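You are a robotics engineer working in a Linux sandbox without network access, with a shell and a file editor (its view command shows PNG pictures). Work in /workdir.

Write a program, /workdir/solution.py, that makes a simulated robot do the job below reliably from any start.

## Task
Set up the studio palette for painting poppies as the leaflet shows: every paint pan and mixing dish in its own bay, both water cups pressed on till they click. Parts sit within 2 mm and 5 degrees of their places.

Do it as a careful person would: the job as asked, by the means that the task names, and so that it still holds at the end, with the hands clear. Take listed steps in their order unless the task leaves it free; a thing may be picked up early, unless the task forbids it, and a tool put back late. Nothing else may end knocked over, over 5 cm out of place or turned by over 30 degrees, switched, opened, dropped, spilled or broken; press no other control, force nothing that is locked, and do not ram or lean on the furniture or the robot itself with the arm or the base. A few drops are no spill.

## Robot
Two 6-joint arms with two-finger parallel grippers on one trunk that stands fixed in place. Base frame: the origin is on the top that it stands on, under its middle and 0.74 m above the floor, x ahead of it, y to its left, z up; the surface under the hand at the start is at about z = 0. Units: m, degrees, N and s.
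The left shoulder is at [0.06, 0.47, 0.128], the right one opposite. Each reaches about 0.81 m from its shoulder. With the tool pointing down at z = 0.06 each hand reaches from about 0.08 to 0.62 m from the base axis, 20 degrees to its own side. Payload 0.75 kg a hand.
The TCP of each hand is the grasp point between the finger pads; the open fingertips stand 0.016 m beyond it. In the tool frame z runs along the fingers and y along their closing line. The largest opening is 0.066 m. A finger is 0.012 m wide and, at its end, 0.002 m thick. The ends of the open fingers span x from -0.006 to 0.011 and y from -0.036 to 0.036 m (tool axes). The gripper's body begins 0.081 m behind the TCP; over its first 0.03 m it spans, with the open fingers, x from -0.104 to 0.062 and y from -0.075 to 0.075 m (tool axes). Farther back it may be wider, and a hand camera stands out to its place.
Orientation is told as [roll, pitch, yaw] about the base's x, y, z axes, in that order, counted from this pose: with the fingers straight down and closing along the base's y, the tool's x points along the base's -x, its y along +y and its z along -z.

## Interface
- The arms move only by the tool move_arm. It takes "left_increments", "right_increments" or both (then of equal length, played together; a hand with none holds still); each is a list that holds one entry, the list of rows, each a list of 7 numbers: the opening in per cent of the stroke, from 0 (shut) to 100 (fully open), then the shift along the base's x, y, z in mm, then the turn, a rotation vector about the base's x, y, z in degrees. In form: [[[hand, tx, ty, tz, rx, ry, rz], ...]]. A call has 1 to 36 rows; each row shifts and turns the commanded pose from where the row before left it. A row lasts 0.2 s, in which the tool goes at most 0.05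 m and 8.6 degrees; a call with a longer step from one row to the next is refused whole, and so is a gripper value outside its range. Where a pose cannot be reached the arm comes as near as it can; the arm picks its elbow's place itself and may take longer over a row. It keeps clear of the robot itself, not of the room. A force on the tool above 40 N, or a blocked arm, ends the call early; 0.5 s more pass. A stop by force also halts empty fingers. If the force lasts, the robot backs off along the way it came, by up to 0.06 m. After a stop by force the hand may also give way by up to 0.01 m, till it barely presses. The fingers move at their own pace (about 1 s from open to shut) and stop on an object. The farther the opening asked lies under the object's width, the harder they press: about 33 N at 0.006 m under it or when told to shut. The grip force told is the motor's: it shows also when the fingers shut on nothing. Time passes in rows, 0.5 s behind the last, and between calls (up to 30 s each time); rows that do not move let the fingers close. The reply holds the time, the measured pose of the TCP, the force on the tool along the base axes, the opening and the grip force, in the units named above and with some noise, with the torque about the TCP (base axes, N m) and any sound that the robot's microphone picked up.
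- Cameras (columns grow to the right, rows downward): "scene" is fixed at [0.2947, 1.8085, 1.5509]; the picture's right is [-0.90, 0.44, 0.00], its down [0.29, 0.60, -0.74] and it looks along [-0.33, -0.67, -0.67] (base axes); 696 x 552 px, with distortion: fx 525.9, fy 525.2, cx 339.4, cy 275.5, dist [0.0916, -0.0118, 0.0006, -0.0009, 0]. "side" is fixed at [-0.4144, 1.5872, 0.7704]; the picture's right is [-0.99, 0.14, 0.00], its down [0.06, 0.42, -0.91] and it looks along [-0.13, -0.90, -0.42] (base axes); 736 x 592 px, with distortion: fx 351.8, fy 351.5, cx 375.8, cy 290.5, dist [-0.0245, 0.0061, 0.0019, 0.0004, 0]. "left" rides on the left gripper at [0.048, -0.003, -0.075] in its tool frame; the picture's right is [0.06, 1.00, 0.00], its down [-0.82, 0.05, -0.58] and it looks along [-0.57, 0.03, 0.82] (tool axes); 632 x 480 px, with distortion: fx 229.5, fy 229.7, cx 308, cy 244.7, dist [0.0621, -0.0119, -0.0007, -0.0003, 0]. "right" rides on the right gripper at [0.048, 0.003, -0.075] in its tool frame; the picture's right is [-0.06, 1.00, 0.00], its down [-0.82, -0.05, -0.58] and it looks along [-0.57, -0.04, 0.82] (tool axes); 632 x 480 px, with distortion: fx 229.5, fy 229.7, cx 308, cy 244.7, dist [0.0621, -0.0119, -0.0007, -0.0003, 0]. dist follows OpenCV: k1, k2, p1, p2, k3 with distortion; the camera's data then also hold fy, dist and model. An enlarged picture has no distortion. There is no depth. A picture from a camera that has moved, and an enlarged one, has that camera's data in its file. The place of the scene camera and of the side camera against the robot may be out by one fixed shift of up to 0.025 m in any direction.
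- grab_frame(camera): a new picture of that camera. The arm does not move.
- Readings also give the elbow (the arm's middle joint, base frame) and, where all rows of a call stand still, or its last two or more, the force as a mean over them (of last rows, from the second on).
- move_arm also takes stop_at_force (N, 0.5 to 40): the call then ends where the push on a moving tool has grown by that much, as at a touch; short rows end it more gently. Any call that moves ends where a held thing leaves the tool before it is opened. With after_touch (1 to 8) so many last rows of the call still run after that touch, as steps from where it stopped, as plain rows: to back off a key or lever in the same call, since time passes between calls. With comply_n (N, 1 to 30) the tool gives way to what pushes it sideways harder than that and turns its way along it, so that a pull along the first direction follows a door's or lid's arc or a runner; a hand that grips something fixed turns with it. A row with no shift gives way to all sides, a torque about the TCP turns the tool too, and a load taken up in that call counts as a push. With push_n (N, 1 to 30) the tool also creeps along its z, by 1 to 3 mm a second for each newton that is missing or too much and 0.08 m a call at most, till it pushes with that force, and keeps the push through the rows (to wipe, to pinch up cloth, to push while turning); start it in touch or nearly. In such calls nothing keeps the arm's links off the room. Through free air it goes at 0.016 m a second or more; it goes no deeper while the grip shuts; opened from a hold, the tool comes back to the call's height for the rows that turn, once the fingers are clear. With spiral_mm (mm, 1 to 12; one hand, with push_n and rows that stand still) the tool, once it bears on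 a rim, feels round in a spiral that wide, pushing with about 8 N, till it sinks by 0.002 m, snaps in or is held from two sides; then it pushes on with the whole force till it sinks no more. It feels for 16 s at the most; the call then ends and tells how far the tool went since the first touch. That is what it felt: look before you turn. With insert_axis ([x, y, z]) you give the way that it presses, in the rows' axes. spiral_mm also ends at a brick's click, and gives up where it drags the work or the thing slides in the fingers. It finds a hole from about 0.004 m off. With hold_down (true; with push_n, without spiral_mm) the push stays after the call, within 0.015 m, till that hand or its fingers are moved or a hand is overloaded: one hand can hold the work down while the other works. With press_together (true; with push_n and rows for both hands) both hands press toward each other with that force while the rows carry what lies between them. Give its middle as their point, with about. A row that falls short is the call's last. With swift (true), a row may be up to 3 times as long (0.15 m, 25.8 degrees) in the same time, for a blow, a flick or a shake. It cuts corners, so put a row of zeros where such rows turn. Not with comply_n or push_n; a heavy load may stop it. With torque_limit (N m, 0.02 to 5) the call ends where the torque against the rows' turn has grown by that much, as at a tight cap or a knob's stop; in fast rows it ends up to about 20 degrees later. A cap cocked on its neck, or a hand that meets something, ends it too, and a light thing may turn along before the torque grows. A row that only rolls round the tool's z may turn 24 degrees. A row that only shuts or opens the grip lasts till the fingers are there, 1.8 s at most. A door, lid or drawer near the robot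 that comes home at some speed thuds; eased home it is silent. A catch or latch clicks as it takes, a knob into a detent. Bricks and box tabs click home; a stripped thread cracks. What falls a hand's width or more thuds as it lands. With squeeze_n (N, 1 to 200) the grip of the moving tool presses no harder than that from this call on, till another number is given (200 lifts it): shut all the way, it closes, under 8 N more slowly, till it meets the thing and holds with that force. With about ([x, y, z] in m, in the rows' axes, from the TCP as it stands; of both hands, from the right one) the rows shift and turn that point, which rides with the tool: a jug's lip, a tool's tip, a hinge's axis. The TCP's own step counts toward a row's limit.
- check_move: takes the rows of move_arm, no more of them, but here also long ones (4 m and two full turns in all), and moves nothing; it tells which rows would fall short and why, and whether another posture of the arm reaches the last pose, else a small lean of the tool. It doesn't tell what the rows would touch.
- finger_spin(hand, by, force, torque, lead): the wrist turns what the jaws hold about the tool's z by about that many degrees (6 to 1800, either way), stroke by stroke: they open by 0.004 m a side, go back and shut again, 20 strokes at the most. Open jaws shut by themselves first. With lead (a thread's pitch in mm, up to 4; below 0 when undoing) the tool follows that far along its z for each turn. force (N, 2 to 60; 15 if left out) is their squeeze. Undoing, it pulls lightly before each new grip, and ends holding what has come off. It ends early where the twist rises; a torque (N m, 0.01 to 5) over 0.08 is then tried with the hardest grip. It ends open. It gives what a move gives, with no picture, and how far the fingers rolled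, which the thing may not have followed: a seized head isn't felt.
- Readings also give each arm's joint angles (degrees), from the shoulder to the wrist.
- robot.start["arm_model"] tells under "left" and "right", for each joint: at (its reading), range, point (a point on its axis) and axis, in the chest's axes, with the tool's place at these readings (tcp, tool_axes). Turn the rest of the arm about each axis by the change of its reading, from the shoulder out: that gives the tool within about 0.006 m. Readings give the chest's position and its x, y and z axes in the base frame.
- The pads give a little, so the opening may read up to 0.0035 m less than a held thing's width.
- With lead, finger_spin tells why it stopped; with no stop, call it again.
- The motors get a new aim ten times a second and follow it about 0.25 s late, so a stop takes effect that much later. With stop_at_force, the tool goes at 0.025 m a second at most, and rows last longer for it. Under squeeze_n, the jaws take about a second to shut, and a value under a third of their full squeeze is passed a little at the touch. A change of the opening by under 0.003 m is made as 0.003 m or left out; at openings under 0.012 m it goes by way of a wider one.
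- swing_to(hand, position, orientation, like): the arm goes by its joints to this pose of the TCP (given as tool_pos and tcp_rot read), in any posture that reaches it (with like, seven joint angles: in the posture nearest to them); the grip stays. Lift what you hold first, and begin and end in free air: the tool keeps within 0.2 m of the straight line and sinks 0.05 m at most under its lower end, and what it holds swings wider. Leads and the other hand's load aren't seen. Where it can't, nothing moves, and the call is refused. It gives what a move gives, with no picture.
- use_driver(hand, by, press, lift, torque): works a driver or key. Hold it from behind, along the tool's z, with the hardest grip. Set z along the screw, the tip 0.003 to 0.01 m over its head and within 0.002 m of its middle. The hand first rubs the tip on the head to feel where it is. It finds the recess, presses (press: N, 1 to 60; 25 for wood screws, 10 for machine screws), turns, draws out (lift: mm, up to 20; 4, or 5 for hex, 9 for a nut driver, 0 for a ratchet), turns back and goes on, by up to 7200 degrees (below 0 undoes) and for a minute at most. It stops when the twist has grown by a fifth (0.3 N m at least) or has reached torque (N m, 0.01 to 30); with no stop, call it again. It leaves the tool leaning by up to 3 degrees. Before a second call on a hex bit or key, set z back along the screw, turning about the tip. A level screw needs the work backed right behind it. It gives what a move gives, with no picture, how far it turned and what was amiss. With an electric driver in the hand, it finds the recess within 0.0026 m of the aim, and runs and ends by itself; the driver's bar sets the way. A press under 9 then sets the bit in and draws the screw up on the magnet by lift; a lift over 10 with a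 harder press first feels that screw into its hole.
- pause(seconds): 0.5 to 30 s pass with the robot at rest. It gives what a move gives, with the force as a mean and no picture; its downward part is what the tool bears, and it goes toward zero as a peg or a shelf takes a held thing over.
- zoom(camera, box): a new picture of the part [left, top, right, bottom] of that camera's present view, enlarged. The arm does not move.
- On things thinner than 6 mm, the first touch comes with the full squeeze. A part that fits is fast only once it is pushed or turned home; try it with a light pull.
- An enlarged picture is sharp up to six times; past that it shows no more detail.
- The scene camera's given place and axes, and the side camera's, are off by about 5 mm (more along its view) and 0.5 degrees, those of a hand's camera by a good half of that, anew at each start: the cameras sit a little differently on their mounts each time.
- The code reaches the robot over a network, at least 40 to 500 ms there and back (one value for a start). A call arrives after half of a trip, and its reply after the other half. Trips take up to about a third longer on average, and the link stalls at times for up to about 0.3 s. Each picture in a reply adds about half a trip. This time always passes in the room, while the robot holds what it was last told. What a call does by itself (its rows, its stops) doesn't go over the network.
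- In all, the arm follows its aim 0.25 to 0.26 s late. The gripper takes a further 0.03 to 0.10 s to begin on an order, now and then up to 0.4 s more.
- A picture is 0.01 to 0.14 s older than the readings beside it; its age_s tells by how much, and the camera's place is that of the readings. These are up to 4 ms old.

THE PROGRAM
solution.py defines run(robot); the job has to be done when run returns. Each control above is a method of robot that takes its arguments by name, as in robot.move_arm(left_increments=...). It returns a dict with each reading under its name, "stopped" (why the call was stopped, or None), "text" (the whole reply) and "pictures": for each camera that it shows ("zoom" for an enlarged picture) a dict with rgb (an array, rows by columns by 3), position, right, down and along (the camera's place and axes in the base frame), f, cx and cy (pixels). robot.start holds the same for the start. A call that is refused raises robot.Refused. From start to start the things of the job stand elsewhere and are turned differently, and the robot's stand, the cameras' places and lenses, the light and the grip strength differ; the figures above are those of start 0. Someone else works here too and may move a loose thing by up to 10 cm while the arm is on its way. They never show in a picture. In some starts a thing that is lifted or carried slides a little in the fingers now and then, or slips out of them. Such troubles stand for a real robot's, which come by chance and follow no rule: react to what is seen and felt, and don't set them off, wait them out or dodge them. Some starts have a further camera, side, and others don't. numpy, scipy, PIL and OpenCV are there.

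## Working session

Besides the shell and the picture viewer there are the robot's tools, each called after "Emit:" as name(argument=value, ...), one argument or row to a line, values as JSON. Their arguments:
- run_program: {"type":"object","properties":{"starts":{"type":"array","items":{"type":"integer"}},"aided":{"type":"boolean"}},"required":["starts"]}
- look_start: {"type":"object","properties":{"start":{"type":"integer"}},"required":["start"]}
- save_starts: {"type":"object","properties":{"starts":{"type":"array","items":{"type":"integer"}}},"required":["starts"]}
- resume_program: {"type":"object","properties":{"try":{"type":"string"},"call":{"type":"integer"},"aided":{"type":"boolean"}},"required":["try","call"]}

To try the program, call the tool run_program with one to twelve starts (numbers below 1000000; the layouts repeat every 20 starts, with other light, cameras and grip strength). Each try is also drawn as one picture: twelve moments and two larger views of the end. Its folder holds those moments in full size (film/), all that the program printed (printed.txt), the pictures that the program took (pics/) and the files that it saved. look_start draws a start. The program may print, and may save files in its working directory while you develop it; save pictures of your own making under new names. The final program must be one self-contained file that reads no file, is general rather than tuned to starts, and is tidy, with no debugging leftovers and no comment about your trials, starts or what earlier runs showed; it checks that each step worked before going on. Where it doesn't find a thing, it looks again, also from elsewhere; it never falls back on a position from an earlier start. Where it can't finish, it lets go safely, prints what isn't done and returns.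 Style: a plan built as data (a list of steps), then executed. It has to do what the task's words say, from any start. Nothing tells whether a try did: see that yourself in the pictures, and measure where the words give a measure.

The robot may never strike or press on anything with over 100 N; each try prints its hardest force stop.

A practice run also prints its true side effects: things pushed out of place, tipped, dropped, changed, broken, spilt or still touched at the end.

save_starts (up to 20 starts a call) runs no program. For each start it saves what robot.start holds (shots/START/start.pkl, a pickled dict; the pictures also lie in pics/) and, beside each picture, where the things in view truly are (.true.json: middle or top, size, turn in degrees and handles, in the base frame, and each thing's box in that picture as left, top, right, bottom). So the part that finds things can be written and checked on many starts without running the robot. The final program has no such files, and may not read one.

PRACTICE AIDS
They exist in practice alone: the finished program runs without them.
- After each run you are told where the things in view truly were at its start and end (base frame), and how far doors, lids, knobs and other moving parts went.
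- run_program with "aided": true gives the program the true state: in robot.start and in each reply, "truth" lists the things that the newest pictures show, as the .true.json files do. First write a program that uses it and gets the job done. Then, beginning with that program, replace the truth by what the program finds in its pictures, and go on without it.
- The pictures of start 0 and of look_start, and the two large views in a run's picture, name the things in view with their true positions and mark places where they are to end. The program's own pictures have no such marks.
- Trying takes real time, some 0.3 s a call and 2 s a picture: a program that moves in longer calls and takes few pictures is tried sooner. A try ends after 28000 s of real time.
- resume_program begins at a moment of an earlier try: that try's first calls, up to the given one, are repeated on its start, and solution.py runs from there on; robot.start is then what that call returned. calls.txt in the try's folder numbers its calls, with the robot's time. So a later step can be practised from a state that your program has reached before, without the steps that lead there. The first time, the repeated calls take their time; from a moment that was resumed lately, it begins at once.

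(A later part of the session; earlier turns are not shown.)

```bash
cd /workdir; python3 -c "
import numpy, scipy, cv2, PIL; print(numpy.__version__, scipy.__version__, cv2.__version__, PIL.__version__)
try:
    import matplotlib; print('mpl')
except Exception as e: print(e)
"
python3 - <<'E'
import json,glob
for s in range(20):
    th={}
    for c in ['scene','side','left','right']:
        try: d=json.load(open(f'shots/{s}/pics/000_{c}.true.json'))
        except Exception as e: print('no',c); continue
        for t in d['things']:
            th[(t['name'],tuple(t['centre']))]=t
    print('---',s,len(th))
    for k,t in th.items(): print('  ',t['name'],t['centre'],t['size'],t['yaw'], {a:b for a,b in t.items() if a not in('name','centre','size','yaw','tilt','foot_top_z','box')} or '')
E
```

```text
2.3.5 1.16.1 4.12.0 12.3.0
No module named 'matplotlib'
--- 0 16
   studio palette [0.383, 0.02, 0.01] [0.246, 0.176, 0.02] -2.0 
   scarlet paint pan [0.199, -0.344, 0.008] [0.026, 0.036, 0.016] -144.0 
   rose paint pan [0.302, 0.255, 0.008] [0.026, 0.036, 0.016] 39.0 
   sienna paint pan [0.296, 0.326, 0.008] [0.026, 0.036, 0.016] 23.0 
   orange paint pan [0.244, -0.195, 0.008] [0.026, 0.036, 0.016] -149.0 
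   lemon paint pan [0.272, -0.11, 0.008] [0.026, 0.036, 0.016] -76.0 
   grey paint pan [0.483, -0.426, 0.008] [0.026, 0.036, 0.016] -149.0 
   ultramarine paint pan [0.438, -0.232, 0.008] [0.026, 0.036, 0.016] 16.0 
   turquoise paint pan [0.2, 0.058, 0.008] [0.026, 0.036, 0.016] -175.0 
   sap green paint pan [0.397, 0.176, 0.008] [0.026, 0.036, 0.016] 149.0 
   violet paint pan [0.3, -0.171, 0.008] [0.026, 0.036, 0.016] 82.0 
   plain mixing dish [0.414, 0.266, 0.008] [0.082, 0.056, 0.016] 44.0 
   divided mixing dish [0.514, -0.333, 0.008] [0.082, 0.056, 0.016] -85.0 
   clip-on water cup [0.442, 0.38, 0.019] [0.042, 0.042, 0.038] 118.0 
   clip-on water cup [0.371, -0.144, 0.019] [0.042, 0.042, 0.038] 65.0 
   palette leaflet [0.635, 0.029, 0.133] [0.42, 0.193, 0.265] -89.0 
--- 1 16
   studio palette [0.432, -0.019, 0.01] [0.246, 0.176, 0.02] -87.0 
   scarlet paint pan [0.209, -0.094, 0.008] [0.026, 0.036, 0.016] 166.0 
   rose paint pan [0.476, 0.372, 0.008] [0.026, 0.036, 0.016] -17.0 
   sienna paint pan [0.451, 0.17, 0.008] [0.026, 0.036, 0.016] 7.0 
   orange paint pan [0.309, -0.221, 0.008] [0.026, 0.036, 0.016] -81.0 
   lemon paint pan [0.373, 0.195, 0.008] [0.026, 0.036, 0.016] -18.0 
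   grey paint pan [0.127, -0.214, 0.008] [0.026, 0.036, 0.016] 96.0 
   ultramarine paint pan [0.269, -0.072, 0.008] [0.026, 0.036, 0.016] -38.0 
   turquoise paint pan [0.28, 0.01, 0.008] [0.026, 0.036, 0.016] 20.0 
   sap green paint pan [0.22, 0.064, 0.008] [0.026, 0.036, 0.016] -20.0 
   violet paint pan [0.288, -0.281, 0.008] [0.026, 0.036, 0.016] -157.0 
   plain mixing dish [0.563, 0.298, 0.008] [0.082, 0.056, 0.016] 14.0 
   divided mixing dish [0.316, -0.398, 0.008] [0.082, 0.056, 0.016] -3.0 
   clip-on water cup [0.165, 0.179, 0.019] [0.042, 0.042, 0.038] -143.0 
   clip-on water cup [0.475, -0.25, 0.019] [0.042, 0.042, 0.038] -4.0 
   palette leaflet [0.642, -0.015, 0.133] [0.42, 0.193, 0.265] -90.0 
--- 2 16
   studio palette [0.425, -0.256, 0.01] [0.246, 0.176, 0.02] -92.0 
   scarlet paint pan [0.184, -0.313, 0.008] [0.026, 0.036, 0.016] 74.0 
   rose paint pan [0.165, 0.128, 0.008] [0.026, 0.036, 0.016] 117.0 
   sienna paint pan [0.519, 0.07, 0.008] [0.026, 0.036, 0.016] 72.0 
   orange paint pan [0.283, -0.486, 0.008] [0.026, 0.036, 0.016] 42.0 
   lemon paint pan [0.395, -0.088, 0.008] [0.026, 0.036, 0.016] 128.0 
   grey paint pan [0.294, -0.26, 0.008] [0.026, 0.036, 0.016] -150.0 
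   ultramarine paint pan [0.437, -0.479, 0.008] [0.026, 0.036, 0.016] -162.0 
   turquoise paint pan [0.29, -0.095, 0.008] [0.026, 0.036, 0.016] 43.0 
   sap green paint pan [0.266, 0.204, 0.008] [0.026, 0.036, 0.016] -179.0 
   violet paint pan [0.571, -0.497, 0.008] [0.026, 0.036, 0.016] 87.0 
   plain mixing dish [0.418, 0.031, 0.008] [0.082, 0.056, 0.016] 59.0 
   divided mixing dish [0.173, -0.595, 0.008] [0.082, 0.056, 0.016] 179.0 
   clip-on water cup [0.202, -0.121, 0.019] [0.042, 0.042, 0.038] -12.0 
   clip-on water cup [0.286, -0.408, 0.019] [0.042, 0.042, 0.038] -43.0 
   long poppy stem [0.446, 0.336, 0.093] [0.016, 0.032, 0.174] -90.0 
--- 3 16
   studio palette [0.195, -0.014, 0.01] [0.246, 0.176, 0.02] -170.0 
   scarlet paint pan [0.287, -0.343, 0.008] [0.026, 0.036, 0.016] -169.0 
   rose paint pan [0.471, -0.021, 0.008] [0.026, 0.036, 0.016] 9.0 
   sienna paint pan [0.453, 0.126, 0.008] [0.026, 0.036, 0.016] -10.0 
   orange paint pan [0.385, 0.012, 0.008] [0.026, 0.036, 0.016] 136.0 
   lemon paint pan [0.496, 0.215, 0.008] [0.026, 0.036, 0.016] -148.0 
   grey paint pan [0.49, -0.142, 0.008] [0.026, 0.036, 0.016] -148.0 
   ultramarine paint pan [0.411, -0.266, 0.008] [0.026, 0.036, 0.016] 173.0 
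   turquoise paint pan [0.134, 0.199, 0.008] [0.026, 0.036, 0.016] -45.0 
   sap green paint pan [0.228, 0.177, 0.008] [0.026, 0.036, 0.016] -129.0 
   violet paint pan [0.284, -0.435, 0.008] [0.026, 0.036, 0.016] 123.0 
   plain mixing dish [0.346, 0.367, 0.008] [0.082, 0.056, 0.016] -20.0 
   divided mixing dish [0.512, -0.293, 0.008] [0.082, 0.056, 0.016] 164.0 
   clip-on water cup [0.411, -0.097, 0.019] [0.042, 0.042, 0.038] 9.0 
   clip-on water cup [0.354, -0.193, 0.019] [0.042, 0.042, 0.038] -55.0 
   palette leaflet [0.642, -0.011, 0.133] [0.42, 0.193, 0.265] -92.0 
--- 4 16
   studio palette [0.343, -0.036, 0.01] [0.246, 0.176, 0.02] 8.0 
   scarlet paint pan [0.46, -0.331, 0.008] [0.026, 0.036, 0.016] 166.0 
   rose paint pan [0.403, 0.145, 0.008] [0.026, 0.036, 0.016] 113.0 
   sienna paint pan [0.48, 0.156, 0.008] [0.026, 0.036, 0.016] 40.0 
   orange paint pan [0.163, -0.357, 0.008] [0.026, 0.036, 0.016] 115.0 
   lemon paint pan [0.172, 0.273, 0.008] [0.026, 0.036, 0.016] 89.0 
   grey paint pan [0.347, -0.297, 0.008] [0.026, 0.036, 0.016] -74.0 
   ultramarine paint pan [0.361, -0.192, 0.008] [0.026, 0.036, 0.016] 9.0 
   turquoise paint pan [0.279, 0.26, 0.008] [0.026, 0.036, 0.016] -45.0 
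   sap green paint pan [0.486, 0.263, 0.008] [0.026, 0.036, 0.016] 171.0 
   violet paint pan [0.23, -0.311, 0.008] [0.026, 0.036, 0.016] 71.0 
   plain mixing dish [0.599, 0.281, 0.008] [0.082, 0.056, 0.016] 61.0 
   divided mixing dish [0.446, -0.239, 0.008] [0.082, 0.056, 0.016] -5.0 
   clip-on water cup [0.238, 0.19, 0.019] [0.042, 0.042, 0.038] 66.0 
   clip-on water cup [0.105, -0.181, 0.019] [0.042, 0.042, 0.038] 61.0 
   palette leaflet [0.647, -0.059, 0.133] [0.42, 0.193, 0.265] -90.0 
--- 5 16
   studio palette [0.436, 0.004, 0.01] [0.246, 0.176, 0.02] -88.0 
   scarlet paint pan [0.327, -0.301, 0.008] [0.026, 0.036, 0.016] 25.0 
   rose paint pan [0.49, 0.202, 0.008] [0.026, 0.036, 0.016] 37.0 
   sienna paint pan [0.191, -0.036, 0.008] [0.026, 0.036, 0.016] 167.0 
   orange paint pan [0.518, -0.204, 0.008] [0.026, 0.036, 0.016] 140.0 
   lemon paint pan [0.251, -0.036, 0.008] [0.026, 0.036, 0.016] 40.0 
   grey paint pan [0.308, -0.377, 0.008] [0.026, 0.036, 0.016] -25.0 
   ultramarine paint pan [0.209, -0.11, 0.008] [0.026, 0.036, 0.016] -65.0 
   turquoise paint pan [0.12, 0.071, 0.008] [0.026, 0.036, 0.016] 103.0 
   sap green paint pan [0.299, 0.32, 0.008] [0.026, 0.036, 0.016] -97.0 
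   violet paint pan [0.295, -0.205, 0.008] [0.026, 0.036, 0.016] 165.0 
   plain mixing dish [0.223, 0.314, 0.008] [0.082, 0.056, 0.016] 111.0 
   divided mixing dish [0.427, -0.393, 0.008] [0.082, 0.056, 0.016] 52.0 
   clip-on water cup [0.431, 0.295, 0.019] [0.042, 0.042, 0.038] -32.0 
   clip-on water cup [0.216, -0.204, 0.019] [0.042, 0.042, 0.038] -33.0 
   palette leaflet [0.653, -0.011, 0.133] [0.42, 0.193, 0.265] -90.0 
--- 6 16
   studio palette [0.309, 0.02, 0.01] [0.246, 0.176, 0.02] -2.0 
   scarlet paint pan [0.329, -0.165, 0.008] [0.026, 0.036, 0.016] 46.0 
   rose paint pan [0.454, 0.371, 0.008] [0.026, 0.036, 0.016] -101.0 
   sienna paint pan [0.193, 0.261, 0.008] [0.026, 0.036, 0.016] 97.0 
   orange paint pan [0.402, -0.245, 0.008] [0.026, 0.036, 0.016] -84.0 
   lemon paint pan [0.238, 0.169, 0.008] [0.026, 0.036, 0.016] 146.0 
   grey paint pan [0.147, -0.326, 0.008] [0.026, 0.036, 0.016] -175.0 
   ultramarine paint pan [0.189, -0.153, 0.008] [0.026, 0.036, 0.016] -139.0 
   turquoise paint pan [0.35, 0.352, 0.008] [0.026, 0.036, 0.016] 124.0 
   sap green paint pan [0.449, 0.296, 0.008] [0.026, 0.036, 0.016] -11.0 
   violet paint pan [0.332, -0.229, 0.008] [0.026, 0.036, 0.016] 130.0 
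   plain mixing dish [0.458, 0.194, 0.008] [0.082, 0.056, 0.016] -1.0 
   divided mixing dish [0.509, -0.351, 0.008] [0.082, 0.056, 0.016] 137.0 
   clip-on water cup [0.608, 0.266, 0.019] [0.042, 0.042, 0.038] 155.0 
   clip-on water cup [0.145, -0.22, 0.019] [0.042, 0.042, 0.038] 140.0 
   palette leaflet [0.642, -0.015, 0.133] [0.42, 0.193, 0.265] -90.0 
--- 7 16
   studio palette [0.388, 0.071, 0.01] [0.246, 0.176, 0.02] -178.0 
   scarlet paint pan [0.374, -0.27, 0.008] [0.026, 0.036, 0.016] 40.0 
   rose paint pan [0.169, 0.217, 0.008] [0.026, 0.036, 0.016] -69.0 
   sienna paint pan [0.479, 0.269, 0.008] [0.026, 0.036, 0.016] 78.0 
   orange paint pan [0.296, -0.072, 0.008] [0.026, 0.036, 0.016] -67.0 
   lemon paint pan [0.477, 0.361, 0.008] [0.026, 0.036, 0.016] -54.0 
   grey paint pan [0.574, -0.32, 0.008] [0.026, 0.036, 0.016] -52.0 
   ultramarine paint pan [0.49, -0.386, 0.008] [0.026, 0.036, 0.016] -92.0 
   turquoise paint pan [0.253, 0.279, 0.008] [0.026, 0.036, 0.016] -9.0 
   sap green paint pan [0.226, 0.35, 0.008] [0.026, 0.036, 0.016] 169.0 
   violet paint pan [0.185, 0.046, 0.008] [0.026, 0.036, 0.016] 140.0 
   plain mixing dish [0.383, 0.277, 0.008] [0.082, 0.056, 0.016] -71.0 
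   divided mixing dish [0.46, -0.185, 0.008] [0.082, 0.056, 0.016] 25.0 
   clip-on water cup [0.628, 0.247, 0.019] [0.042, 0.042, 0.038] 126.0 
   clip-on water cup [0.166, -0.257, 0.019] [0.042, 0.042, 0.038] 137.0 
   medium poppy stem [0.446, 0.452, 0.076] [0.016, 0.032, 0.139] -90.0 
--- 8 16
   studio palette [0.376, -0.011, 0.01] [0.246, 0.176, 0.02] -90.0 
   scarlet paint pan [0.187, -0.064, 0.008] [0.026, 0.036, 0.016] -152.0 
   rose paint pan [0.207, 0.007, 0.008] [0.026, 0.036, 0.016] -20.0 
   sienna paint pan [0.496, 0.249, 0.008] [0.026, 0.036, 0.016] -100.0 
   orange paint pan [0.456, -0.399, 0.008] [0.026, 0.036, 0.016] 104.0 
   lemon paint pan [0.099, 0.119, 0.008] [0.026, 0.036, 0.016] 73.0 
   grey paint pan [0.148, -0.312, 0.008] [0.026, 0.036, 0.016] -99.0 
   ultramarine paint pan [0.361, -0.241, 0.008] [0.026, 0.036, 0.016] -118.0 
   turquoise paint pan [0.237, 0.334, 0.008] [0.026, 0.036, 0.016] 4.0 
   sap green paint pan [0.241, 0.199, 0.008] [0.026, 0.036, 0.016] 138.0 
   violet paint pan [0.113, -0.135, 0.008] [0.026, 0.036, 0.016] -17.0 
   plain mixing dish [0.332, 0.271, 0.008] [0.082, 0.056, 0.016] 58.0 
   divided mixing dish [0.433, -0.29, 0.008] [0.082, 0.056, 0.016] -96.0 
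   clip-on water cup [0.196, -0.149, 0.019] [0.042, 0.042, 0.038] -93.0 
   clip-on water cup [0.221, 0.073, 0.019] [0.042, 0.042, 0.038] 174.0 
   palette leaflet [0.593, -0.034, 0.133] [0.42, 0.193, 0.265] -89.0 
--- 9 16
   studio palette [0.333, -0.008, 0.01] [0.246, 0.176, 0.02] -89.0 
   scarlet paint pan [0.162, -0.186, 0.008] [0.026, 0.036, 0.016] -84.0 
   rose paint pan [0.458, 0.313, 0.008] [0.026, 0.036, 0.016] -154.0 
   sienna paint pan [0.322, 0.273, 0.008] [0.026, 0.036, 0.016] 140.0 
   orange paint pan [0.156, -0.033, 0.008] [0.026, 0.036, 0.016] 93.0 
   lemon paint pan [0.391, 0.334, 0.008] [0.026, 0.036, 0.016] -123.0 
   grey paint pan [0.145, -0.281, 0.008] [0.026, 0.036, 0.016] -40.0 
   ultramarine paint pan [0.093, -0.071, 0.008] [0.026, 0.036, 0.016] -88.0 
   turquoise paint pan [0.136, 0.115, 0.008] [0.026, 0.036, 0.016] 132.0 
   sap green paint pan [0.046, 0.213, 0.008] [0.026, 0.036, 0.016] 48.0 
   violet paint pan [0.179, -0.114, 0.008] [0.026, 0.036, 0.016] -64.0 
   plain mixing dish [0.228, 0.316, 0.008] [0.082, 0.056, 0.016] 3.0 
   divided mixing dish [0.272, -0.392, 0.008] [0.082, 0.056, 0.016] 2.0 
   clip-on water cup [0.24, 0.173, 0.019] [0.042, 0.042, 0.038] 25.0 
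   clip-on water cup [0.333, -0.245, 0.019] [0.042, 0.042, 0.038] -134.0 
   palette leaflet [0.545, -0.083, 0.133] [0.42, 0.193, 0.265] -90.0 
--- 10 16
   studio palette [0.427, -0.051, 0.01] [0.246, 0.176, 0.02] -97.0 
   scarlet paint pan [0.142, -0.28, 0.008] [0.026, 0.036, 0.016] 56.0 
   rose paint pan [0.246, 0.116, 0.008] [0.026, 0.036, 0.016] 68.0 
   sienna paint pan [0.335, 0.184, 0.008] [0.026, 0.036, 0.016] -175.0 
   orange paint pan [0.183, -0.214, 0.008] [0.026, 0.036, 0.016] -132.0 
   lemon paint pan [0.226, 0.016, 0.008] [0.026, 0.036, 0.016] -112.0 
   grey paint pan [0.285, -0.29, 0.008] [0.026, 0.036, 0.016] -117.0 
   ultramarine paint pan [0.275, -0.114, 0.008] [0.026, 0.036, 0.016] 138.0 
   turquoise paint pan [0.195, 0.186, 0.008] [0.026, 0.036, 0.016] -81.0 
   sap green paint pan [0.288, 0.356, 0.008] [0.026, 0.036, 0.016] 28.0 
   violet paint pan [0.197, -0.113, 0.008] [0.026, 0.036, 0.016] 146.0 
   plain mixing dish [0.612, 0.279, 0.008] [0.082, 0.056, 0.016] 38.0 
   divided mixing dish [0.542, -0.34, 0.008] [0.082, 0.056, 0.016] -105.0 
   clip-on water cup [0.478, 0.233, 0.019] [0.042, 0.042, 0.038] -34.0 
   clip-on water cup [0.367, -0.239, 0.019] [0.042, 0.042, 0.038] 66.0 
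   palette leaflet [0.642, -0.015, 0.133] [0.42, 0.193, 0.265] -90.0 
--- 11 16
   studio palette [0.365, -0.001, 0.01] [0.246, 0.176, 0.02] 173.0 
   scarlet paint pan [0.372, -0.172, 0.008] [0.026, 0.036, 0.016] -80.0 
   rose paint pan [0.121, 0.074, 0.008] [0.026, 0.036, 0.016] -49.0 
   sienna paint pan [0.303, 0.149, 0.008] [0.026, 0.036, 0.016] -112.0 
   orange paint pan [0.289, -0.183, 0.008] [0.026, 0.036, 0.016] 0.0 
   lemon paint pan [0.282, 0.253, 0.008] [0.026, 0.036, 0.016] -74.0 
   grey paint pan [0.379, -0.293, 0.008] [0.026, 0.036, 0.016] 19.0 
   ultramarine paint pan [0.507, -0.317, 0.008] [0.026, 0.036, 0.016] -67.0 
   turquoise paint pan [0.35, 0.24, 0.008] [0.026, 0.036, 0.016] -71.0 
   sap green paint pan [0.335, 0.332, 0.008] [0.026, 0.036, 0.016] 8.0 
   violet paint pan [0.459, -0.258, 0.008] [0.026, 0.036, 0.016] -74.0 
   plain mixing dish [0.441, 0.258, 0.008] [0.082, 0.056, 0.016] 65.0 
   divided mixing dish [0.599, -0.264, 0.008] [0.082, 0.056, 0.016] 118.0 
   clip-on water cup [0.442, 0.163, 0.019] [0.042, 0.042, 0.038] -92.0 
   clip-on water cup [0.299, -0.256, 0.019] [0.042, 0.042, 0.038] -40.0 
   palette leaflet [0.634, 0.06, 0.133] [0.42, 0.193, 0.265] -92.0 
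--- 12 16
   studio palette [0.392, 0.002, 0.01] [0.246, 0.176, 0.02] -178.0 
   scarlet paint pan [0.242, -0.13, 0.008] [0.026, 0.036, 0.016] 87.0 
   rose paint pan [0.249, 0.306, 0.008] [0.026, 0.036, 0.016] -141.0 
   sienna paint pan [0.412, 0.147, 0.008] [0.026, 0.036, 0.016] -64.0 
   orange paint pan [0.14, -0.227, 0.008] [0.026, 0.036, 0.016] 38.0 
   lemon paint pan [0.171, 0.044, 0.008] [0.026, 0.036, 0.016] -64.0 
   grey paint pan [0.374, -0.343, 0.008] [0.026, 0.036, 0.016] 43.0 
   ultramarine paint pan [0.301, -0.155, 0.008] [0.026, 0.036, 0.016] 78.0 
   turquoise paint pan [0.123, 0.113, 0.008] [0.026, 0.036, 0.016] -128.0 
   sap green paint pan [0.323, 0.384, 0.008] [0.026, 0.036, 0.016] 129.0 
   violet paint pan [0.214, -0.029, 0.008] [0.026, 0.036, 0.016] -137.0 
   plain mixing dish [0.47, 0.282, 0.008] [0.082, 0.056, 0.016] -8.0 
   divided mixing dish [0.453, -0.24, 0.008] [0.082, 0.056, 0.016] 74.0 
   clip-on water cup [0.288, 0.14, 0.019] [0.042, 0.042, 0.038] -104.0 
   clip-on water cup [0.234, -0.371, 0.019] [0.042, 0.042, 0.038] -2.0 
   palette leaflet [0.638, 0.027, 0.133] [0.42, 0.193, 0.265] -88.0 
--- 13 16
   studio palette [0.421, -0.021, 0.01] [0.246, 0.176, 0.02] -84.0 
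   scarlet paint pan [0.269, -0.124, 0.008] [0.026, 0.036, 0.016] -178.0 
   rose paint pan [0.49, 0.28, 0.008] [0.026, 0.036, 0.016] 158.0 
   sienna paint pan [0.348, 0.233, 0.008] [0.026, 0.036, 0.016] 90.0 
   orange paint pan [0.172, -0.085, 0.008] [0.026, 0.036, 0.016] -70.0 
   lemon paint pan [0.225, 0.162, 0.008] [0.026, 0.036, 0.016] 9.0 
   grey paint pan [0.328, -0.193, 0.008] [0.026, 0.036, 0.016] 173.0 
   ultramarine paint pan [0.195, -0.305, 0.008] [0.026, 0.036, 0.016] -147.0 
   turquoise paint pan [0.395, 0.347, 0.008] [0.026, 0.036, 0.016] -114.0 
   sap green paint pan [0.358, 0.184, 0.008] [0.026, 0.036, 0.016] -118.0 
   violet paint pan [0.236, -0.226, 0.008] [0.026, 0.036, 0.016] 165.0 
   plain mixing dish [0.211, 0.334, 0.008] [0.082, 0.056, 0.016] -93.0 
   divided mixing dish [0.511, -0.375, 0.008] [0.082, 0.056, 0.016] 93.0 
   clip-on water cup [0.263, 0.044, 0.019] [0.042, 0.042, 0.038] -16.0 
   clip-on water cup [0.569, -0.269, 0.019] [0.042, 0.042, 0.038] 19.0 
   palette leaflet [0.645, 0.009, 0.133] [0.42, 0.193, 0.265] -88.0 
--- 14 16
   studio palette [0.434, -0.065, 0.01] [0.246, 0.176, 0.02] -87.0 
   scarlet paint pan [0.345, -0.46, 0.008] [0.026, 0.036, 0.016] -140.0 
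   rose paint pan [0.16, 0.197, 0.008] [0.026, 0.036, 0.016] 55.0 
   sienna paint pan [0.147, -0.006, 0.008] [0.026, 0.036, 0.016] 7.0 
   orange paint pan [0.25, -0.153, 0.008] [0.026, 0.036, 0.016] 69.0 
   lemon paint pan [0.329, 0.225, 0.008] [0.026, 0.036, 0.016] -55.0 
   grey paint pan [0.294, -0.042, 0.008] [0.026, 0.036, 0.016] 109.0 
   ultramarine paint pan [0.476, -0.391, 0.008] [0.026, 0.036, 0.016] 78.0 
   turquoise paint pan [0.291, 0.147, 0.008] [0.026, 0.036, 0.016] 96.0 
   sap green paint pan [0.227, -0.076, 0.008] [0.026, 0.036, 0.016] 176.0 
   violet paint pan [0.291, -0.262, 0.008] [0.026, 0.036, 0.016] 79.0 
   plain mixing dish [0.468, 0.283, 0.008] [0.082, 0.056, 0.016] 165.0 
   divided mixing dish [0.623, -0.335, 0.008] [0.082, 0.056, 0.016] -77.0 
   clip-on water cup [0.439, 0.189, 0.019] [0.042, 0.042, 0.038] -88.0 
   clip-on water cup [0.206, 0.047, 0.019] [0.042, 0.042, 0.038] -96.0 
   palette leaflet [0.648, -0.019, 0.133] [0.42, 0.193, 0.265] -90.0 
--- 15 16
   studio palette [0.406, -0.018, 0.01] [0.246, 0.176, 0.02] -86.0 
   scarlet paint pan [0.369, -0.417, 0.008] [0.026, 0.036, 0.016] -41.0 
   rose paint pan [0.352, 0.144, 0.008] [0.026, 0.036, 0.016] 97.0 
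   sienna paint pan [0.182, 0.204, 0.008] [0.026, 0.036, 0.016] -129.0 
   orange paint pan [0.141, -0.311, 0.008] [0.026, 0.036, 0.016] 141.0 
   lemon paint pan [0.238, 0.041, 0.008] [0.026, 0.036, 0.016] 134.0 
   grey paint pan [0.311, -0.213, 0.008] [0.026, 0.036, 0.016] 47.0 
   ultramarine paint pan [0.456, -0.266, 0.008] [0.026, 0.036, 0.016] 64.0 
   turquoise paint pan [0.267, -0.128, 0.008] [0.026, 0.036, 0.016] -155.0 
   sap green paint pan [0.269, 0.252, 0.008] [0.026, 0.036, 0.016] 153.0 
   violet paint pan [0.128, -0.16, 0.008] [0.026, 0.036, 0.016] 105.0 
   plain mixing dish [0.437, 0.367, 0.008] [0.082, 0.056, 0.016] -29.0 
   divided mixing dish [0.307, -0.307, 0.008] [0.082, 0.056, 0.016] 86.0 
   clip-on water cup [0.419, 0.208, 0.019] [0.042, 0.042, 0.038] 102.0 
   clip-on water cup [0.531, -0.235, 0.019] [0.042, 0.042, 0.038] 21.0 
   palette leaflet [0.633, 0.051, 0.133] [0.42, 0.193, 0.265] -91.0 
--- 16 16
   studio palette [0.426, -0.064, 0.01] [0.246, 0.176, 0.02] -95.0 
   scarlet paint pan [0.474, -0.29, 0.008] [0.026, 0.036, 0.016] 70.0 
   rose paint pan [0.472, 0.364, 0.008] [0.026, 0.036, 0.016] 144.0 
   sienna paint pan [0.193, 0.116, 0.008] [0.026, 0.036, 0.016] 165.0 
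   orange paint pan [0.232, -0.27, 0.008] [0.026, 0.036, 0.016] 115.0 
   lemon paint pan [0.366, 0.126, 0.008] [0.026, 0.036, 0.016] 83.0 
   grey paint pan [0.393, -0.286, 0.008] [0.026, 0.036, 0.016] 140.0 
   ultramarine paint pan [0.347, -0.361, 0.008] [0.026, 0.036, 0.016] 178.0 
   turquoise paint pan [0.283, 0.261, 0.008] [0.026, 0.036, 0.016] -152.0 
   sap green paint pan [0.411, 0.392, 0.008] [0.026, 0.036, 0.016] -171.0 
   violet paint pan [0.164, -0.351, 0.008] [0.026, 0.036, 0.016] 153.0 
   plain mixing dish [0.205, -0.038, 0.008] [0.082, 0.056, 0.016] 50.0 
   divided mixing dish [0.565, -0.305, 0.008] [0.082, 0.056, 0.016] 111.0 
   clip-on water cup [0.449, 0.127, 0.019] [0.042, 0.042, 0.038] 156.0 
   clip-on water cup [0.233, -0.14, 0.019] [0.042, 0.042, 0.038] -113.0 
   palette leaflet [0.64, -0.014, 0.133] [0.42, 0.193, 0.265] -90.0 
--- 17 16
   studio palette [0.444, -0.085, 0.01] [0.246, 0.176, 0.02] -90.0 
   scarlet paint pan [0.2, -0.035, 0.008] [0.026, 0.036, 0.016] -130.0 
   rose paint pan [0.504, 0.186, 0.008] [0.026, 0.036, 0.016] 59.0 
   sienna paint pan [0.481, 0.313, 0.008] [0.026, 0.036, 0.016] -166.0 
   orange paint pan [0.227, -0.22, 0.008] [0.026, 0.036, 0.016] -61.0 
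   lemon paint pan [0.185, -0.102, 0.008] [0.026, 0.036, 0.016] -65.0 
   grey paint pan [0.295, -0.297, 0.008] [0.026, 0.036, 0.016] 115.0 
   ultramarine paint pan [0.225, -0.455, 0.008] [0.026, 0.036, 0.016] -80.0 
   turquoise paint pan [0.391, 0.154, 0.008] [0.026, 0.036, 0.016] 96.0 
   sap green paint pan [0.284, -0.003, 0.008] [0.026, 0.036, 0.016] -30.0 
   violet paint pan [0.536, -0.449, 0.008] [0.026, 0.036, 0.016] 72.0 
   plain mixing dish [0.183, 0.146, 0.008] [0.082, 0.056, 0.016] -99.0 
   divided mixing dish [0.401, -0.381, 0.008] [0.082, 0.056, 0.016] 148.0 
   clip-on water cup [0.302, -0.071, 0.019] [0.042, 0.042, 0.038] -24.0 
   clip-on water cup [0.184, -0.289, 0.019] [0.042, 0.042, 0.038] -15.0 
   palette leaflet [0.642, -0.065, 0.133] [0.42, 0.193, 0.265] -90.0 
--- 18 16
   studio palette [0.43, -0.019, 0.01] [0.246, 0.176, 0.02] -91.0 
   scarlet paint pan [0.407, -0.185, 0.008] [0.026, 0.036, 0.016] -120.0 
   rose paint pan [0.158, 0.078, 0.008] [0.026, 0.036, 0.016] 163.0 
   sienna paint pan [0.168, -0.033, 0.008] [0.026, 0.036, 0.016] 162.0 
   orange paint pan [0.284, -0.173, 0.008] [0.026, 0.036, 0.016] 103.0 
   lemon paint pan [0.42, 0.193, 0.008] [0.026, 0.036, 0.016] -43.0 
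   grey paint pan [0.556, -0.353, 0.008] [0.026, 0.036, 0.016] -130.0 
   ultramarine paint pan [0.268, -0.455, 0.008] [0.026, 0.036, 0.016] 20.0 
   turquoise paint pan [0.288, -0.081, 0.008] [0.026, 0.036, 0.016] 127.0 
   sap green paint pan [0.238, 0.098, 0.008] [0.026, 0.036, 0.016] 82.0 
   violet paint pan [0.319, -0.319, 0.008] [0.026, 0.036, 0.016] -163.0 
   plain mixing dish [0.463, 0.302, 0.008] [0.082, 0.056, 0.016] 26.0 
   divided mixing dish [0.423, -0.273, 0.008] [0.082, 0.056, 0.016] 90.0 
   clip-on water cup [0.557, 0.222, 0.019] [0.042, 0.042, 0.038] 177.0 
   clip-on water cup [0.223, -0.169, 0.019] [0.042, 0.042, 0.038] 83.0 
   palette leaflet [0.637, -0.06, 0.133] [0.42, 0.193, 0.265] -90.0 
--- 19 16
   studio palette [0.364, 0.007, 0.01] [0.246, 0.176, 0.02] 179.0 
   scarlet paint pan [0.38, -0.35, 0.008] [0.026, 0.036, 0.016] -173.0 
   rose paint pan [0.106, 0.106, 0.008] [0.026, 0.036, 0.016] -109.0 
   sienna paint pan [0.395, 0.381, 0.008] [0.026, 0.036, 0.016] 59.0 
   orange paint pan [0.421, -0.439, 0.008] [0.026, 0.036, 0.016] 123.0 
   lemon paint pan [0.43, 0.142, 0.008] [0.026, 0.036, 0.016] -130.0 
   grey paint pan [0.542, -0.258, 0.008] [0.026, 0.036, 0.016] -114.0 
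   ultramarine paint pan [0.256, -0.295, 0.008] [0.026, 0.036, 0.016] -121.0 
   turquoise paint pan [0.24, 0.277, 0.008] [0.026, 0.036, 0.016] 37.0 
   sap green paint pan [0.366, 0.166, 0.008] [0.026, 0.036, 0.016] 12.0 
   violet paint pan [0.367, -0.122, 0.008] [0.026, 0.036, 0.016] 80.0 
   plain mixing dish [0.502, 0.384, 0.008] [0.082, 0.056, 0.016] -3.0 
   divided mixing dish [0.33, -0.195, 0.008] [0.082, 0.056, 0.016] -24.0 
   clip-on water cup [0.319, 0.273, 0.019] [0.042, 0.042, 0.038] -133.0 
   clip-on water cup [0.425, -0.191, 0.019] [0.042, 0.042, 0.038] -124.0 
   medium poppy stem [0.446, 0.452, 0.076] [0.016, 0.032, 0.139] -90.0 
```

Emit:
look_start(
  start=2,
)

```text
t: 0.0
left_tool_pos: [0.396, 0.4696, 0.2447]
left_tcp_rot: [0.2, 0.8, -0.2]
left_force: [0.7, -0.2, 0.0]
left_wrist_torque: [-0.05, -0.05, 0.0]
left_gripper_width: 0.066
left_grasp_force: 0.1
left_joint angles: [0.1, -3.9, 0.0, 91.4, -0.2, 93.4, -0.1]
left_elbow: [0.0991, 0.4701, 0.431]
right_tool_pos: [0.3611, -0.4135, 0.2493]
right_tcp_rot: [0.0, 0.7, 0.1]
right_force: [0.1, 0.0, 0.7]
right_wrist_torque: [-0.04, -0.02, 0.0]
right_gripper_width: 0.066
right_grasp_force: 0.0
right_joint angles: [10.6, -9.5, 0.0, 96.6, 0.1, 93.6, 10.4]
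right_elbow: [0.069, -0.468, 0.4341]
chest position: [-0.0, -0.0002, 0.128]
chest axes: [[1.0, -0.0002, 0.0], [0.0002, 1.0, 0.0], [0.0, 0.0, 1.0]]
pictures: runs/002_start2/pics/000_scene.png, runs/002_start2/pics/000_right.png, runs/002_start2/pics/000_left.png, runs/002_start2/pics/000_side.png
```

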